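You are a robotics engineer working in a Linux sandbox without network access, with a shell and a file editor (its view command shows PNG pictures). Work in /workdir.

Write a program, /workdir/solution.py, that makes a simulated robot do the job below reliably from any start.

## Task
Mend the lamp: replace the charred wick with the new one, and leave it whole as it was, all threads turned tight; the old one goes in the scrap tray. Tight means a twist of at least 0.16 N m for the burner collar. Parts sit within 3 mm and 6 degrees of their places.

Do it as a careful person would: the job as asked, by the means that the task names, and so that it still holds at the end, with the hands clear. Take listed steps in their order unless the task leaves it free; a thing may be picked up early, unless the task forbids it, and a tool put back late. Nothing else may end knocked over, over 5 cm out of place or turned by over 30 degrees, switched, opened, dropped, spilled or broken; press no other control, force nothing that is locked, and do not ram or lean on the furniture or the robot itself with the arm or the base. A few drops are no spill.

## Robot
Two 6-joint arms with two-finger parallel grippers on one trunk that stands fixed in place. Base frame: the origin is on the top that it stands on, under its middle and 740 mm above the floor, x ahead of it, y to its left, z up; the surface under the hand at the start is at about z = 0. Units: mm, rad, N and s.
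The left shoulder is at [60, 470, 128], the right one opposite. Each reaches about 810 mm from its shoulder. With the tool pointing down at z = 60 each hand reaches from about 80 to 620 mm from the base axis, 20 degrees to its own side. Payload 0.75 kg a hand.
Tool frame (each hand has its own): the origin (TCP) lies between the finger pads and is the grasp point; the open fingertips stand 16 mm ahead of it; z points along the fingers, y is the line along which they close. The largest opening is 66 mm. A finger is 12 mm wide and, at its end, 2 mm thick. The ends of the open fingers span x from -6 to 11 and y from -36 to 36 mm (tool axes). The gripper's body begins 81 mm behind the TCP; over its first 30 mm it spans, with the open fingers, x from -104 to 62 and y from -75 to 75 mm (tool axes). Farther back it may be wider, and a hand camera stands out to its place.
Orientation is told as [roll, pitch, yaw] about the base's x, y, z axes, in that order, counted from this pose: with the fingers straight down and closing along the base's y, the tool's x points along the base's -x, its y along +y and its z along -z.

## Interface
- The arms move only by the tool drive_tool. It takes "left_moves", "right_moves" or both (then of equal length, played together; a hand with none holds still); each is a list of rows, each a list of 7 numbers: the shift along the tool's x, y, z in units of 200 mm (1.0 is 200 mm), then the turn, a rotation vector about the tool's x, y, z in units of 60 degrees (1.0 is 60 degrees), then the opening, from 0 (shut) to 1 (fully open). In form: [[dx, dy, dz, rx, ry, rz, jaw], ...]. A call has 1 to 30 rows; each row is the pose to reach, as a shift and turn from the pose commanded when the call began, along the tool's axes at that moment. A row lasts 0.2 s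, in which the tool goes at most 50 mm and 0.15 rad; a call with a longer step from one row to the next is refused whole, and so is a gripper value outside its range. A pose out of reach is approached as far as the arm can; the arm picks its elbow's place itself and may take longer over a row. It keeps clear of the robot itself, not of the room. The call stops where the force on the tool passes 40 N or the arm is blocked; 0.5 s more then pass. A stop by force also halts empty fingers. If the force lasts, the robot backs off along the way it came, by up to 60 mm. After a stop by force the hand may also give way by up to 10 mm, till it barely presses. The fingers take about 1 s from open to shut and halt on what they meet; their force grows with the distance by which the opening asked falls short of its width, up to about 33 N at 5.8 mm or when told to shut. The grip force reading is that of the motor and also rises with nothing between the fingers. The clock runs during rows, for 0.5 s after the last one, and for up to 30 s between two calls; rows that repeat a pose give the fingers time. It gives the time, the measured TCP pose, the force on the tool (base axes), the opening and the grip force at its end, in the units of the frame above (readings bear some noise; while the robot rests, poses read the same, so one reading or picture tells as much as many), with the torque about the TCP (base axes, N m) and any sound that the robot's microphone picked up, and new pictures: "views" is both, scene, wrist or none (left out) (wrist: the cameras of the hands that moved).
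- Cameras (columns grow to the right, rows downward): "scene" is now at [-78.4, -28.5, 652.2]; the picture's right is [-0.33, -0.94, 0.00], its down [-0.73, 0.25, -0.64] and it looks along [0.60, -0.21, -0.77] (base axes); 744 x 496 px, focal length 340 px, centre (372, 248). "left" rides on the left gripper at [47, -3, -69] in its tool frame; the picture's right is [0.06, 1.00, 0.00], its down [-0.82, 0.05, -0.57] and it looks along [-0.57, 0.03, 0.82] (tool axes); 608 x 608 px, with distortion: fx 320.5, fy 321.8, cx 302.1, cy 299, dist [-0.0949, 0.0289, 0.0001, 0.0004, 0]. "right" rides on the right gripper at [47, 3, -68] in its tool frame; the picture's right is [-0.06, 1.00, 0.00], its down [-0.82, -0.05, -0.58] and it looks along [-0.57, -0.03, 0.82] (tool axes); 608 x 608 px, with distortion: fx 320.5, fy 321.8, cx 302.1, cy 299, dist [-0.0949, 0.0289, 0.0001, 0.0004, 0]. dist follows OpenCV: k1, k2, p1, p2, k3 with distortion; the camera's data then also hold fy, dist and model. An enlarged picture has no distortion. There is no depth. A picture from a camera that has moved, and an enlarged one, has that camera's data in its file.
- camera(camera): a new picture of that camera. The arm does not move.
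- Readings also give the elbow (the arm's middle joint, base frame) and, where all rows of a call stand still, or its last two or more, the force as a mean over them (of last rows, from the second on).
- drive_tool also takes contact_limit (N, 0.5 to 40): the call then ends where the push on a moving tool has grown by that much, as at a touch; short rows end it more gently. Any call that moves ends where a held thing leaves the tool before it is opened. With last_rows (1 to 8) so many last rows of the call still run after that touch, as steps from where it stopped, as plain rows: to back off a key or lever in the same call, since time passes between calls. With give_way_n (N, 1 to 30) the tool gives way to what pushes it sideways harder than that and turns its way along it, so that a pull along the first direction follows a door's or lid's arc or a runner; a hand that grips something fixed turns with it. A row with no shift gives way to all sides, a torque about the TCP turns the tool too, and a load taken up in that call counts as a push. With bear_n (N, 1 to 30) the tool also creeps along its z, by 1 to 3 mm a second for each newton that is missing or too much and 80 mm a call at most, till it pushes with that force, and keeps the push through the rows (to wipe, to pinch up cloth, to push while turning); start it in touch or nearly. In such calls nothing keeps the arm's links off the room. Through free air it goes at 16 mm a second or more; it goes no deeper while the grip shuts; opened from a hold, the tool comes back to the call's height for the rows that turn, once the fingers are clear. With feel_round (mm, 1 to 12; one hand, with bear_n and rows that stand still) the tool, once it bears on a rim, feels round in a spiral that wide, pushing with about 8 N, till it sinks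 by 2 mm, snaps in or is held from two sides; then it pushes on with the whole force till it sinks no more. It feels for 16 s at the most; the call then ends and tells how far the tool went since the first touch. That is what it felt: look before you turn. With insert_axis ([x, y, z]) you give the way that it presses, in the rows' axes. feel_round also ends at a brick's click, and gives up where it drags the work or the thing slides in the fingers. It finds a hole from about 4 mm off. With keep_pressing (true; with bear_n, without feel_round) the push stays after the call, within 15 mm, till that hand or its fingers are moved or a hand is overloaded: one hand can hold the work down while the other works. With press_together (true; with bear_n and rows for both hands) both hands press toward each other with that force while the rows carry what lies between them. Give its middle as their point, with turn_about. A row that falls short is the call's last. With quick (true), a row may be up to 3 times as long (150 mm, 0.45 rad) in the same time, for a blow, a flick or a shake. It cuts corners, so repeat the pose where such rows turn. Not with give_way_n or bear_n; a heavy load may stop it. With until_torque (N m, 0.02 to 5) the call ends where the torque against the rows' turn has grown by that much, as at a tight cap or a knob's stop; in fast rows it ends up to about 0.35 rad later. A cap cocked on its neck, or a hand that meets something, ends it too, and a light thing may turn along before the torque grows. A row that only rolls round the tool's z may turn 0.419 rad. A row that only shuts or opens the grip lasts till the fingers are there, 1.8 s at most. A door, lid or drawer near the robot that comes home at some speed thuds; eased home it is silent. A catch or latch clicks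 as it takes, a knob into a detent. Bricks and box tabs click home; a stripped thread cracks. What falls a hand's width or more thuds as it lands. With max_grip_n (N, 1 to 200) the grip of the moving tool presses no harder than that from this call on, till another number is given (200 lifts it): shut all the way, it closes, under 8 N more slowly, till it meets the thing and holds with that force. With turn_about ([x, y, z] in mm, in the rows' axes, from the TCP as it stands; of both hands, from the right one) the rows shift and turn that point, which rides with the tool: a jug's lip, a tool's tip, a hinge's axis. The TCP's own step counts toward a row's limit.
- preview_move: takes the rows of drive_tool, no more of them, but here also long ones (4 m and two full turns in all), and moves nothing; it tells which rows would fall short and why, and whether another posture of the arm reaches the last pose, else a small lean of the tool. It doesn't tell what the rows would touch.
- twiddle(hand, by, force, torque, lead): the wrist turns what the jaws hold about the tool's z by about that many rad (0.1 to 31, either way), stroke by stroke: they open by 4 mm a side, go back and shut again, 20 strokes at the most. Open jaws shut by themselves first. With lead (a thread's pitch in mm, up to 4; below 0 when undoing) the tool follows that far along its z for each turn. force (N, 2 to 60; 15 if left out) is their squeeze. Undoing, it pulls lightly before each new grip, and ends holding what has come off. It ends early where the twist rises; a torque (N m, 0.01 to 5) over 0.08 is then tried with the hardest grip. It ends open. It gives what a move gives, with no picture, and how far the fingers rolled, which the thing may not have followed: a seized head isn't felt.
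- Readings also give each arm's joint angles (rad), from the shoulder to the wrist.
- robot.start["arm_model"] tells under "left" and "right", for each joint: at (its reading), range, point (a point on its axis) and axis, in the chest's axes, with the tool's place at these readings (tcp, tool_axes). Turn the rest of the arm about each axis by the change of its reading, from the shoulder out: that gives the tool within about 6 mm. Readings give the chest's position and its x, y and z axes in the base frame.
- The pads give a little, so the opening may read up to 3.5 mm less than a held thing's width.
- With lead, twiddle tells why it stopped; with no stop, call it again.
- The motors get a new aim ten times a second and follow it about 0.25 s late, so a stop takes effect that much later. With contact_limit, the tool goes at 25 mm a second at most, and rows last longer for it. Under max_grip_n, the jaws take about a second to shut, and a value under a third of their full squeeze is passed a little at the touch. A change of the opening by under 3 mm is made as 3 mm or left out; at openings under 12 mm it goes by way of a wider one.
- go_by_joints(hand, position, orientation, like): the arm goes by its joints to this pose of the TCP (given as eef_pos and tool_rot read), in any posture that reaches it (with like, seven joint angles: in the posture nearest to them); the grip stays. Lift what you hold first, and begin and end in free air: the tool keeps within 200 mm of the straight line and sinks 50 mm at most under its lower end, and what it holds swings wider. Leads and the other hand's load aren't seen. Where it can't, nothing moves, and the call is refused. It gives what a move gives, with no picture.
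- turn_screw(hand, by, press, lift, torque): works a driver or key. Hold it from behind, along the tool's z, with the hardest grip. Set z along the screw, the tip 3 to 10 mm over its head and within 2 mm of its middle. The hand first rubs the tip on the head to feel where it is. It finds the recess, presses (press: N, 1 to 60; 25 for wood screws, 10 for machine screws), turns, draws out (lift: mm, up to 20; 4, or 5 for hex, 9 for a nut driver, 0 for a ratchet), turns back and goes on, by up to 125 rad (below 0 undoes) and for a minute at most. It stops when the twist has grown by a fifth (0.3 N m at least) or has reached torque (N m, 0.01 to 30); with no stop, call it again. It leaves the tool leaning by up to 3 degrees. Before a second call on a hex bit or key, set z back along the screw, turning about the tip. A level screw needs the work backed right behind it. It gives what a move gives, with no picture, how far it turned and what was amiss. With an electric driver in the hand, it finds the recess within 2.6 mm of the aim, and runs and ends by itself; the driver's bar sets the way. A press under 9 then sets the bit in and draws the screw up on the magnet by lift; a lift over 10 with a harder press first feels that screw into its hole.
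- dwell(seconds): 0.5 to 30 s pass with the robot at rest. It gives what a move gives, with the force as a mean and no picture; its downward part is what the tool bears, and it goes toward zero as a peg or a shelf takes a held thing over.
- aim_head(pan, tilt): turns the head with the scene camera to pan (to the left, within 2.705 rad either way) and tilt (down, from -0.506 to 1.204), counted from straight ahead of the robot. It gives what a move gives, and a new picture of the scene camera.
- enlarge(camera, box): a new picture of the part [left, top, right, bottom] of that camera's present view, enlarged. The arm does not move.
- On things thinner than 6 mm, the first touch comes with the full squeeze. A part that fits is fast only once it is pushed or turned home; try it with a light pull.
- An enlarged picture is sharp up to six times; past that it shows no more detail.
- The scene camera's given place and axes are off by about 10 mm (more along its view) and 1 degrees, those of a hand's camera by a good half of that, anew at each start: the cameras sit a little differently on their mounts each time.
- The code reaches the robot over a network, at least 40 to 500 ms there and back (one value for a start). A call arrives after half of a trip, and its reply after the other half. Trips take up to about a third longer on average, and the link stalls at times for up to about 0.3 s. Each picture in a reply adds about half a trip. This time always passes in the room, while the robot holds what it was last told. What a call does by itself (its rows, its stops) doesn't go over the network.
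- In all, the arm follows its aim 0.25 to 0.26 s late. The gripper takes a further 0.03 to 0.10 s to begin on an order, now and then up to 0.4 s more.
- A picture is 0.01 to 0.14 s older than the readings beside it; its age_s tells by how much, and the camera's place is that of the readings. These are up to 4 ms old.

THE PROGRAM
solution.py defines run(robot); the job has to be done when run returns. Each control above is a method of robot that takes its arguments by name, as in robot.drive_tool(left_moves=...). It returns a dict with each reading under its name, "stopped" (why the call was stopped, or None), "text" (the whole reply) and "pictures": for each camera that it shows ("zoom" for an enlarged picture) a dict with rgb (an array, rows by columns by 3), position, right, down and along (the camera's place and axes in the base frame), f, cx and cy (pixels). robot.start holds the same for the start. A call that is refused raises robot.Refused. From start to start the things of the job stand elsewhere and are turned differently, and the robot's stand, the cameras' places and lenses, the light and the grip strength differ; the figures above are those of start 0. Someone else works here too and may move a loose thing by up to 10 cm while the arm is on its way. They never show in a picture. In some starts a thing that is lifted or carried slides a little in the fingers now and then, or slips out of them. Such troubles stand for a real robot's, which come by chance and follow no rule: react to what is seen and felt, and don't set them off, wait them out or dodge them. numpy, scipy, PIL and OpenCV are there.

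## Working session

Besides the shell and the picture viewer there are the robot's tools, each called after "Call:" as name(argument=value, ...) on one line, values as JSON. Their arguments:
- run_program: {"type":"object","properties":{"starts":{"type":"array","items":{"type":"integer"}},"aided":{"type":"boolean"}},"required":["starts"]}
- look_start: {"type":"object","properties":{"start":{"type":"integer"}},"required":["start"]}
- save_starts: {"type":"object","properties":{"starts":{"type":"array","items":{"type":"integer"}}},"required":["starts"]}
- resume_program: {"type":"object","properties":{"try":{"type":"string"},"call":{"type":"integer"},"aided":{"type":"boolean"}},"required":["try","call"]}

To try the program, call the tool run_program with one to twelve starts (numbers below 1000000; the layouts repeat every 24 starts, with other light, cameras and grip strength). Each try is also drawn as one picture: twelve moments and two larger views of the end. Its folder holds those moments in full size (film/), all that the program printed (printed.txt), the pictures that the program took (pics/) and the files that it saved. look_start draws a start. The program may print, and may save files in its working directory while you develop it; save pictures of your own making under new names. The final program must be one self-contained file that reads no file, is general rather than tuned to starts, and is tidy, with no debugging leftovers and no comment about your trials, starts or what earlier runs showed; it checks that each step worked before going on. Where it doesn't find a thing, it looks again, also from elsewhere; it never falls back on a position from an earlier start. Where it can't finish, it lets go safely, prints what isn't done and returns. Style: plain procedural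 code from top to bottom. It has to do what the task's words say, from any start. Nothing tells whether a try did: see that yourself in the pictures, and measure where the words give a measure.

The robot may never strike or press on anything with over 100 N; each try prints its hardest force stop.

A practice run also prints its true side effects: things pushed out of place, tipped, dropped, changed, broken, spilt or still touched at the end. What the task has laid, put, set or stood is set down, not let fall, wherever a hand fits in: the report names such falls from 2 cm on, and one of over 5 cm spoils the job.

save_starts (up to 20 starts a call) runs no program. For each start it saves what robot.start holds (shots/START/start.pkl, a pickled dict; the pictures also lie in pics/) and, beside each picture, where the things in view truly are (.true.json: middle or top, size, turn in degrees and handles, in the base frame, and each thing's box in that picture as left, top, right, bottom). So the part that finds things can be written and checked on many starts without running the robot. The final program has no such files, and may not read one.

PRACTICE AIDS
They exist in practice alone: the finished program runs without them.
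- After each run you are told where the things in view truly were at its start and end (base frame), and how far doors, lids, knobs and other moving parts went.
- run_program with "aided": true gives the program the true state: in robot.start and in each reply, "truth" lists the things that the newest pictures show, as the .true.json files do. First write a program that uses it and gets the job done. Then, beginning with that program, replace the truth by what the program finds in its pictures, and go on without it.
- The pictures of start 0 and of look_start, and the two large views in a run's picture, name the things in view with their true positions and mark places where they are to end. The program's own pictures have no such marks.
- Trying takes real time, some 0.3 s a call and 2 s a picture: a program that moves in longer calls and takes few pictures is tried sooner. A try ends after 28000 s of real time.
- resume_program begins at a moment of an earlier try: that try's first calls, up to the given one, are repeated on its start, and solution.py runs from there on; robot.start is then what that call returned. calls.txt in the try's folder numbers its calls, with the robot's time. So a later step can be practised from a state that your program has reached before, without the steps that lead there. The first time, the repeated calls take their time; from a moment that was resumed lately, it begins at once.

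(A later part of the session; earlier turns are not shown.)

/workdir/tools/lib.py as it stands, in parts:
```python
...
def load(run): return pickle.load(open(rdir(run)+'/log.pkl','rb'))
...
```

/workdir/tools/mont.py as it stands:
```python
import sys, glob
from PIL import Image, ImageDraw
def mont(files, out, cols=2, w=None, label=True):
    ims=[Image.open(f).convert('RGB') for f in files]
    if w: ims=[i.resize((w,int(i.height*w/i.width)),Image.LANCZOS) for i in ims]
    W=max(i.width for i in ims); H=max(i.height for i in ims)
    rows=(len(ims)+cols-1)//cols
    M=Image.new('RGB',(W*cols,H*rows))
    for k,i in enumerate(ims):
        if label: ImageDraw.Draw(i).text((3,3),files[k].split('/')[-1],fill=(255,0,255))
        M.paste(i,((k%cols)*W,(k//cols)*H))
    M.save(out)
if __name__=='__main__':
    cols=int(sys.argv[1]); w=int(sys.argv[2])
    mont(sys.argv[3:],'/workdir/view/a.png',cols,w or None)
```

```bash
cd /workdir && python - <<'E'
import glob,json
for s,lo,hi in ((124,335,460),):
    for f in sorted(glob.glob(f'runs/034_start{s}/pics/*.json')):
        n=int(f.split('/')[-1][:3])
        if lo<=n<=hi: print(f.split('/')[-1][:-5],[round(v) for v in json.load(open(f))['position']],end='; ')
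E
```

```text
336_left [175, 37, 154]; 340_right [217, -101, 353]; 342_right [177, -188, 340]; 344_right [206, -109, 206]; 346_right [243, -50, 235]; 351_left [276, 173, 267]; 353_left [279, 175, 214]; 355_left [278, 175, 192]; 357_left [278, 174, 192]; 359_left [278, 174, 192]; 361_left [279, 174, 192]; 363_left [278, 175, 267]; 365_left [121, -66, 154]; 368_left [121, -64, 114]; 370_left [122, -63, 113]; 372_left [122, -64, 111]; 374_left [122, -64, 110]; 378_left [124, -64, 148]; 383_right [120, -171, 165]; 386_right [123, -171, 137]; 388_right [124, -172, 116]; 390_right [124, -171, 116]; 392_right [124, -169, 165]; 394_right [312, -242, 164]; 395_right [312, -242, 165]; 397_right [310, -246, 124]; 399_right [310, -246, 121]; 401_right [310, -246, 120]; 404_right [311, -246, 120]; 408_right [312, -245, 161]; 412_left [420, 30, 141]; 414_left [383, -3, 140]; 416_left [383, -6, 113]; 418_left [385, -2, 88]; 420_left [384, -5, 89]; 422_left [384, -4, 90]; 425_left [385, -3, 91]; 427_left [385, -3, 138]; 429_left [270, 186, 246]; 430_left [270, 186, 246]; 432_left [271, 185, 241]; 434_left [272, 185, 236]; 436_left [271, 185, 235]; 438_left [271, 185, 237]; 440_left [271, 186, 236]; 442_left [271, 186, 227]; 444_left [271, 186, 215]; 446_left [272, 185, 205]; 449_left [270, 185, 195]; 451_left [271, 185, 184]; 453_left [271, 185, 179]; 455_left [270, 185, 176]; 457_left [270, 186, 174]; 459_left [271, 185, 174]; 
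```

```bash
cd /workdir && python - <<'E'
import glob,json
for s,lo,hi in ((124,290,338),):
    for f in sorted(glob.glob(f'runs/034_start{s}/pics/*.json')):
        n=int(f.split('/')[-1][:3])
        if lo<=n<=hi: print(f.split('/')[-1][:-5],[round(v) for v in json.load(open(f))['position']],end='; ')
E
sed -n 290,338p runs/034_start124/calls.txt | awk '{printf "%s:%s:%s ", $1,$2,substr($4,1,3)}'
```

```text
292_left [362, 144, 242]; 298_left [212, 265, 266]; 301_left [288, 160, 251]; 303_left [290, 160, 201]; 305_left [290, 161, 179]; 310_left [365, 142, 179]; 312_left [364, 144, 178]; 314_left [364, 143, 179]; 317_left [364, 143, 186]; 319_left [364, 143, 186]; 321_left [364, 144, 247]; 324_left [174, 36, 151]; 326_left [174, 38, 94]; 328_left [175, 37, 92]; 330_left [175, 37, 91]; 332_left [175, 37, 91]; 336_left [175, 37, 154]; 290:486.4:cam 291:488.9:dri 292:489.1:cam 293:491.0:dri 294:492.5:dri 295:495.8:dri 296:496.0:cam 297:503.0:dri 298:508.1:dri 299:508.3:cam 300:511.7:dri 301:511.9:cam 302:515.6:dri 303:515.9:cam 304:519.0:dri 305:519.2:cam 306:520.9:dri 307:526.5:dri 308:531.2:dri 309:531.4:cam 310:534.9:dri 311:535.1:cam 312:537.8:dri 313:538.0:cam 314:540.3:dri 315:540.5:cam 316:543.0:dri 317:543.2:cam 318:546.1:dri 319:546.3:cam 320:552.1:dri 321:552.3:cam 322:557.6:dri 323:557.8:cam 324:561.5:dri 325:561.7:cam 326:564.2:dri 327:564.4:cam 328:566.8:dri 329:567.0:cam 330:569.7:dri 331:569.9:cam 332:571.7:dri 333:573.0:dri 334:575.8:dri 335:575.9:cam 336:577.3:dri 337:584.0:dri 338:584.9:dri 
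```

```bash
cd /workdir && ls runs/034_start124/pics | grep png | awk -F_ '$1>=275 && $1<=322' | tr '\n' ' '; F=$(ls runs/034_start124/pics/*.png | awk -F/ '{n=substr($NF,1,3)+0; if(n>=283&&n<=305) print}' | tail -8); python tools/mont.py 4 330 $F
```

```text
284_left.png 287_left.png 289_left.png 292_left.png 298_left.png 301_left.png 303_left.png 305_left.png 310_left.png 312_left.png 314_left.png 317_left.png 319_left.png 321_left.png 
```

View /workdir/view/a.png

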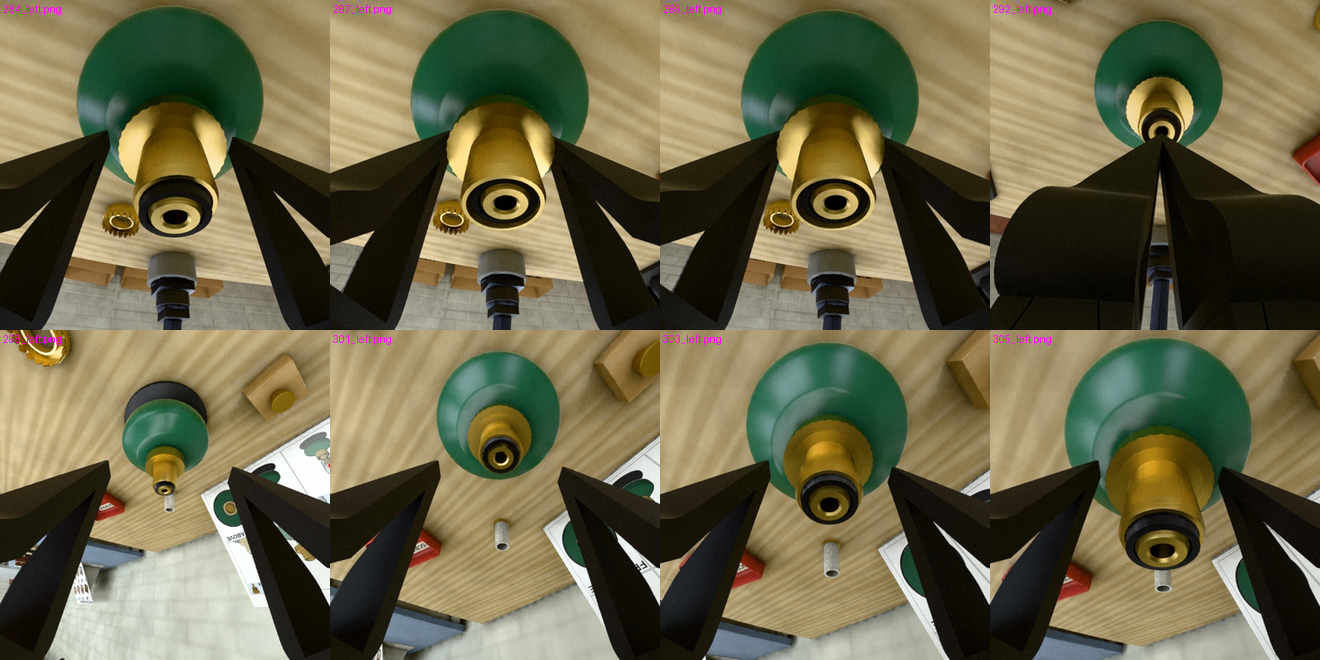

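```bash
cd /workdir && grep -H TROUBLE runs/02[5689]*/say.txt runs/030*/say.txt | cut -c1-170; python - <<'E'
import glob,json
for s,lo,hi in ((116,615,715),(119,620,720)):
    print('\n',s)
    for f in sorted(glob.glob(f'runs/034_start{s}/pics/*.json')):
        n=int(f.split('/')[-1][:3])
        if lo<=n<=hi: print(f.split('/')[-1][:3],[round(v) for v in json.load(open(f))['position']],end='; ')
E
```

```text
runs/025_start50/say.txt:[38 69s] TROUBLE test drop
runs/025_start50/say.txt:[50 104s] TROUBLE no hand can carry the chimney to the table
runs/025_start50/say.txt:[63 138s] TROUBLE the left arm was stopped: stopped in row 15 (left hand): the force on the tool passed its limit at 40 N (the readings are from 
runs/025_start50/say.txt:[89 204s] TROUBLE the chimney is not where it was
runs/025_start50/say.txt:[100 231s] TROUBLE no hand can carry the chimney to the table
runs/025_start50/say.txt:[111 265s] TROUBLE no hand can carry the chimney to the table
runs/025_start50/say.txt:[122 298s] TROUBLE no hand can carry the chimney to the table
runs/025_start50/say.txt:[136 346s] TROUBLE the chimney is not where it was
runs/025_start50/say.txt:[147 374s] TROUBLE no hand can carry the chimney to the table
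runs/025_start50/say.txt:[158 408s] TROUBLE no hand can carry the chimney to the table
runs/025_start50/say.txt:[169 442s] TROUBLE no hand can carry the chimney to the table
runs/025_start50/say.txt:[180 478s] TROUBLE no hand can carry the chimney to the table
runs/025_start51/say.txt:[72 138s] TROUBLE test drop
runs/025_start51/say.txt:[86 171s] TROUBLE the gallery is not where it was
runs/025_start51/say.txt:[99 206s] TROUBLE the gallery is not where it was
runs/025_start51/say.txt:[112 241s] TROUBLE the gallery is not where it was
runs/025_start51/say.txt:[125 276s] TROUBLE the gallery is not where it was
runs/025_start51/say.txt:[138 311s] TROUBLE the gallery is not where it was
runs/025_start51/say.txt:[151 346s] TROUBLE the gallery is not where it was
runs/025_start51/say.txt:[164 381s] TROUBLE the gallery is not where it was
runs/025_start51/say.txt:[177 416s] TROUBLE the gallery is not where it was
runs/025_start51/say.txt:[190 452s] TROUBLE the gallery is not where it was
runs/025_start51/say.txt:[203 488s] TROUBLE the gallery is not where it was
runs/025_start51/say.txt:[216 523s] TROUBLE the gallery is not where it was
runs/025_start52/say.txt:[35 60s] TROUBLE test drop
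runs/025_start52/say.txt:[94 181s] TROUBLE test drop
runs/025_start52/say.txt:[150 276s] TROUBLE test drop
runs/025_start52/say.txt:[206 366s] TROUBLE the left hand can't get at the block
runs/025_start52/say.txt:[208 367s] TROUBLE the left hand can't get at the block
runs/025_start52/say.txt:[225 389s] TROUBLE the spreader sticks on its way down
runs/025_start52/say.txt:[289 515s] TROUBLE the block keeps moving
runs/025_start52/say.txt:[316 566s] TROUBLE the block keeps moving
runs/025_start52/say.txt:[346 603s] TROUBLE the spreader sticks on its way down
runs/025_start52/say.txt:[424 743s] TROUBLE the spreader found nothing to stand on
runs/025_start52/say.txt:[452 781s] TROUBLE the spreader doesn't sit as it should on the block
runs/025_start52/say.txt:[463 805s] TROUBLE no hand can carry the spreader to the block
runs/025_start52/say.txt:[471 823s] TROUBLE no hand can carry the spreader to the block
runs/025_start53/say.txt:[35 61s] TROUBLE test drop
runs/025_start53/say.txt:[46 95s] TROUBLE the left arm has no free way to [329. 107. 296.]
runs/025_start53/say.txt:[104 212s] TROUBLE test drop
runs/025_start53/say.txt:[115 236s] TROUBLE no hand can carry the gallery to the table
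runs/025_start53/say.txt:[123 256s] TROUBLE no hand can carry the gallery to the table
runs/025_start53/say.txt:[133 283s] TROUBLE no hand can carry the gallery to the table
runs/025_start53/say.txt:[143 309s] TROUBLE no hand can carry the gallery to the table
runs/025_start53/say.txt:[154 337s] TROUBLE no hand can carry the gallery to the table
runs/025_start53/say.txt:[165 365s] TROUBLE no hand can carry the gallery to the table
runs/025_start53/say.txt:[173 384s] TROUBLE no hand can carry the gallery to the table
runs/025_start53/say.txt:[184 413s] TROUBLE no hand can carry the gallery to the table
runs/025_start53/say.txt:[192 433s] TROUBLE no hand can carry the gallery to the table
runs/025_start53/say.txt:[203 462s] TROUBLE no hand can carry the gallery to the table
runs/025_start53/say.txt:[213 489s] TROUBLE no hand can carry the gallery to the table
runs/026_start54/say.txt:[35 62s] TROUBLE test drop
runs/026_start54/say.txt:[108 199s] TROUBLE the left arm was stopped: stopped in row 1 (left hand): the held thing left the tool; the commanded pose is now the measured o
runs/026_start54/say.txt:[157 281s] TROUBLE test drop
runs/026_start54/say.txt:[320 508s] TROUBLE test drop
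runs/026_start54/say.txt:[398 659s] TROUBLE test drop
runs/026_start54/say.txt:[446 742s] TROUBLE test drop
runs/026_start54/say.txt:[517 859s] TROUBLE the left arm was stopped: stopped in row 7 (left hand): the held thing left the tool; the commanded pose is now the measured o
runs/026_start54/say.txt:[733 1179s] TROUBLE test drop
runs/026_start54/say.txt:[849 1398s] TROUBLE test drop
runs/026_start54/say.txt:[922 1514s] TROUBLE test drop
runs/026_start54/say.txt:[982 1616s] TROUBLE the chimney bears on something 4 mm above its place
runs/026_start55/say.txt:[37 80s] TROUBLE test drop
runs/026_start55/say.txt:[86 192s] TROUBLE test drop
runs/026_start55/say.txt:[110 240s] TROUBLE the gallery doesn't sit as it should on the table
runs/026_start55/say.txt:[156 358s] TROUBLE no hand can carry the gallery to the table
runs/026_start55/say.txt:[187 433s] TROUBLE no hand can carry the gallery to the table
runs/026_start55/say.txt:[218 507s] TROUBLE no hand can carry the gallery to the table
runs/026_start55/say.txt:[249 583s] TROUBLE no hand can carry the gallery to the table
runs/026_start55/say.txt:[280 660s] TROUBLE no hand can carry the gallery to the table
runs/026_start55/say.txt:[311 737s] TROUBLE no hand can carry the gallery to the table
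runs/026_start55/say.txt:[342 813s] TROUBLE no hand can carry the gallery to the table
runs/026_start55/say.txt:[373 890s] TROUBLE no hand can carry the gallery to the table
runs/026_start55/say.txt:[404 966s] TROUBLE no hand can carry the gallery to the table
runs/026_start55/say.txt:[435 1044s] TROUBLE the gallery is nowhere to be seen
runs/026_start56/say.txt:[60 147s] TROUBLE test drop
runs/026_start56/say.txt:[64 157s] TROUBLE the left arm was stopped: stopped in row 11 (left hand): the held thing left the tool; the commanded pose is now the measured o
runs/026_start56/say.txt:[71 171s] TROUBLE no hand can carry the chimney to the table
runs/026_start56/say.txt:[75 179s] TROUBLE no hand can carry the chimney to the table
runs/026_start56/say.txt:[79 186s] TROUBLE no hand can carry the chimney to the table
runs/026_start56/say.txt:[83 194s] TROUBLE no hand can carry the chimney to the table
runs/026_start56/say.txt:[87 201s] TROUBLE no hand can carry the chimney to the table
runs/026_start56/say.txt:[91 209s] TROUBLE no hand can carry the chimney to the table
runs/026_start56/say.txt:[95 217s] TROUBLE no hand can carry the chimney to the table
runs/026_start56/say.txt:[99 224s] TROUBLE no hand can carry the chimney to the table
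runs/026_start56/say.txt:[103 231s] TROUBLE no hand can carry the chimney to the table
runs/026_start56/say.txt:[107 238s] TROUBLE no hand can carry the chimney to the table
runs/028_start64/say.txt:[602 926s] TROUBLE the chimney sticks on its way down
runs/028_start68/say.txt:[297 486s] TROUBLE the right hand can't get at the lamp
runs/028_start68/say.txt:[353 587s] TROUBLE the left hand can't get at the new wick
runs/028_start68/say.txt:[379 652s] TROUBLE the new wick is not where it was
runs/028_start68/say.txt:[396 705s] TROUBLE the new wick is not where it was
runs/028_start68/say.txt:[409 740s] TROUBLE no hand can carry the new wick to the lamp
runs/028_start68/say.txt:[425 790s] TROUBLE the new wick is not where it was
runs/028_start70/say.txt:[370 611s] TROUBLE the left arm was stopped: stopped in row 13 (left hand): the held thing left the tool; the commanded pose is now the measured 
runs/029_start71/say.txt:[133 223s] TROUBLE the spreader bears on something -6 mm above its place
runs/029_start72/say.txt:[131 228s] TROUBLE the spreader bears on something -3 mm above its place
runs/029_start72/say.txt:[167 273s] TROUBLE the spreader bears on something -5 mm above its place
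runs/029_start72/say.txt:[189 304s] TROUBLE the spreader bears on something 4 mm above its place
runs/029_start72/say.txt:[449 725s] TROUBLE the collar is not where it was
runs/029_start72/say.txt:[729 1163s] TROUBLE the chimney is not where it was
runs/030_start73/say.txt:[348 614s] TROUBLE the collar is not where it was
runs/030_start74/say.txt:[318 526s] TROUBLE the right arm was stopped: stopped in row 13 (right hand): the held thing left the tool; the commanded pose is now the measure
runs/030_start74/say.txt:[693 1095s] TROUBLE the chimney is not where it was
runs/030_start75/say.txt:[396 656s] TROUBLE the collar is not where it was

 116
616 [353, 130, 250]; 618 [353, 129, 245]; 620 [353, 128, 244]; 622 [353, 129, 244]; 624 [352, 129, 235]; 626 [353, 129, 232]; 628 [354, 129, 227]; 630 [354, 129, 224]; 632 [354, 128, 222]; 635 [354, 128, 221]; 637 [353, 130, 219]; 641 [354, 128, 248]; 644 [183, 155, 139]; 646 [182, 157, 110]; 648 [182, 156, 88]; 650 [182, 156, 88]; 652 [181, 156, 139]; 654 [365, 117, 271]; 655 [365, 117, 271]; 657 [366, 116, 263]; 659 [366, 116, 257]; 661 [366, 115, 250]; 663 [366, 116, 252]; 665 [367, 114, 250]; 668 [366, 116, 250]; 670 [366, 115, 244]; 672 [365, 116, 236]; 674 [366, 115, 228]; 676 [365, 116, 222]; 678 [366, 115, 224]; 680 [366, 115, 216]; 682 [366, 114, 211]; 684 [366, 114, 211]; 686 [368, 114, 272]; 688 [175, 171, 124]; 690 [175, 172, 80]; 692 [175, 172, 78]; 694 [175, 173, 76]; 696 [175, 173, 75]; 698 [176, 172, 74]; 703 [175, 173, 122]; 709 [181, 155, 139]; 711 [180, 155, 109]; 713 [180, 155, 88]; 715 [180, 155, 88]; 
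 119
620 [380, 183, 248]; 622 [380, 182, 242]; 624 [378, 184, 238]; 626 [377, 185, 233]; 628 [378, 184, 228]; 630 [377, 185, 224]; 632 [377, 185, 221]; 635 [377, 185, 219]; 637 [377, 184, 217]; 639 [374, 186, 214]; 643 [375, 185, 242]; 646 [165, 105, 137]; 648 [164, 103, 107]; 650 [164, 106, 85]; 652 [164, 106, 85]; 654 [164, 105, 136]; 656 [393, 173, 265]; 657 [393, 173, 265]; 659 [393, 170, 251]; 661 [391, 172, 250]; 663 [391, 172, 251]; 665 [392, 171, 243]; 668 [392, 171, 236]; 670 [393, 170, 227]; 672 [392, 170, 223]; 674 [393, 170, 221]; 676 [394, 170, 214]; 678 [384, 179, 202]; 680 [384, 179, 202]; 682 [384, 179, 266]; 684 [166, 181, 99]; 686 [166, 182, 53]; 688 [166, 180, 52]; 690 [167, 180, 52]; 694 [166, 181, 95]; 701 [216, 178, 137]; 703 [215, 180, 108]; 705 [215, 180, 86]; 707 [215, 180, 86]; 709 [215, 180, 135]; 711 [395, 171, 263]; 712 [395, 171, 263]; 714 [393, 170, 255]; 716 [392, 171, 250]; 718 [392, 171, 242]; 720 [392, 172, 235]; 
```

```bash
cd /workdir && python tools/mont.py 4 330 $(for n in 674 678 680 682; do ls runs/034_start116/pics/${n}_left.png; done) $(for n in 672 674 676 678; do ls runs/034_start119/pics/${n}_left.png; done); grep -n "" runs/028_start68/say.txt | sed -n '/PLAN new wick/,$p' | grep -v " load \| steer" | cut -c1-170 | head -50
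```

```text
237:[277 447s] PLAN new wick lamp right 30 lamp [393.3 54.8 85.4] 0
238:[280 458s] view right (180, 290, 5, 0) 0.66 [13.2 15.8 -6.9] 2.03
239:[282 462s] view right (280, 290, 15, 0) 0.65 [ 2.2 1.6 -1.5] 0.52
240:[284 465s] view right (200, 150, 10, 0) 0.63 [ 1.5 -0.1 1.1] 0.33
241:[286 469s] view right (120, 200, 25, 0) 0.66 [-0.7 -1.7 0.9] 0.27
242:[289 473s] find right new wick 0.61 [1. 0.5 2.1] [ 443.6 -147.1  2.1] 0.41 true [ 446 -122    0] y-54 t0
243:[291 476s] find right new wick 0.64 [ 0.1 -0.1 0.4] [ 443.7 -147.1  2.5] 0.41 true [ 446 -122    0] y-54 t0
244:[291 476s]   miss [ -0.3 -0.1 -22.9]
245:[293 479s] find right new wick 0.65 [-0.2 0.3 0.2] [ 443.5 -146.8  2.8] 0.32 true [ 446 -122    0] y-54 t0
246:[293 479s]   miss [ 0.8 -0.  0.3]
247:[295 482s] took new wick w 24.20 [22.4 0. 44.8] tight [-1. -0.3 0.7] 0.4 q 0.64 loose [-1.1 -0.4 0.7] 0.5 q 0.65 0.65 true [ 447 -121    0] y-54 t1
249:[297 486s] TROUBLE the right hand can't get at the lamp
253:[305 497s] host False False False
256:[307 499s] host False False False
259:[309 502s] host False False False
262:[311 504s] host False False False
265:[315 510s] find right new wick 0.61 [-0. -0.7 2.8] [ 382.1 -178.4  2.8] 0.52 true [ 384 -154    0] y-28 t0
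266:[315 510s] PUT new wick None true [ 384 -154    0] y-28 t0 true [396  78   0] y-89 t0
267:[322 523s] head sees new wick 0.66 [ 380. -178.8  0.2] 0.24 -20.75 true [ 384 -154    0] y-28 t0
268:[324 535s] hand sees new wick [ 380.1 -178.8  27.7] right 0.64 [ 380.5 -178.8  1. ] 0.52 36.07 true [ 384 -154    0] y-28 t0
269:[324 535s] PLAN new wick lamp right 0 None [ 380. -120.  -0.] 0
270:[327 541s] find right new wick 0.65 [0.1 0.1 0.4] [ 380.7 -178.7  1.4] 0.40 true [ 384 -154    0] y-28 t0
271:[329 544s] find right new wick 0.64 [ 0.3 -0.1 -0. ] [ 380.9 -178.8  1.4] 0.55 true [ 384 -154    0] y-28 t0
272:[329 544s]   miss [ -0.7 -0.3 -23.9]
273:[331 547s] find right new wick 0.60 [0. 0.3 0.2] [ 381. -178.5  1.6] 0.45 true [ 384 -154    0] y-28 t0
274:[331 547s]   miss [-0.4 1.  1.2]
275:[333 549s] find right new wick 0.59 [ 0. -0.1 -0.3] [ 381. -178.6  1.4] 0.47 true [ 384 -154    0] y-28 t0
276:[333 549s]   miss [-0.8 -0.2 -0.7]
277:[335 552s] took new wick w 23.20 [ 2.4 0. 51.9] tight [ 0.  0.4 -0. ] 0.7 q 0.61 loose [ 0.  0.4 -0. ] 0.7 q 0.61 0.61 true [ 385 -154    0] y-28 t1
280:[341 564s] host False False False
283:[343 566s] host False False False
286:[345 568s] host False False False
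289:[349 574s] find right new wick 0.65 [-0.8 -0.2 0.7] [ 379.9 -119.6  0.7] 0.61 true [384 -95   0] y-23 t0
290:[349 574s] PUT new wick None true [384 -95   0] y-23 t0 true [396  78   0] y-89 t0
291:[349 574s] PLAN new wick lamp left 30 lamp [393.3 54.8 85.4] 0
292:[353 587s] find left new wick 0.69 [63. 12.5 -0.2] [ 442.9 -107.1  0.5] 0.18 true [446 -83   0] y-23 t0
293:[353 587s] TROUBLE the left hand can't get at the new wick
294:[361 600s] head sees new wick 0.62 [ 443.4 -108.9  0.1] 0.21 -27.57 true [446 -83   0] y-23 t0
295:[363 613s] hand sees new wick [ 443.5 -109.  27.6] left None None None None true [446 -83   0] y-23 t0
296:[365 616s] hand sees new wick [ 442.9 -107.1  0. ] left None None None None true [446 -83   0] y-23 t0
297:[367 619s] hand sees new wick [513.3 54.8  0.4] left None None None None true [446 -83   0] y-23 t0
298:[369 622s] hand sees new wick [463.3 184.8  0.4] left None None None None true [446 -83   0] y-23 t0
299:[371 626s] hand sees new wick [463.3 -75.2  0.4] left None None None None true [446 -83   0] y-23 t0
300:[373 630s] hand sees new wick [313.3 174.8  0.4] left 0.45 [138.1 106.9 16.3] 94.82 177.95 true [446 -83   0] y-23 t0
301:[375 635s] hand sees new wick [313.3 -65.2  0.4] left 0.48 [ 181.1 -137.6  16.9] 94.77 130.69 true [446 -83   0] y-23 t0
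302:[375 635s] PLAN new wick lamp right 70 None [380. -92.6 16.3] 94
303:[379 652s] find right new wick None None None None true [446 -83   0] y-23 t0
304:[379 652s] TROUBLE the new wick is not where it was
305:[387 667s] head sees new wick 0.63 [ 443.4 -108.9  0.1] 0.21 -24.91 true [446 -83   0] y-23 t0
306:[389 680s] hand sees new wick [ 443.4 -109.  27.6] left None None None None true [446 -83   0] y-23 t0
```

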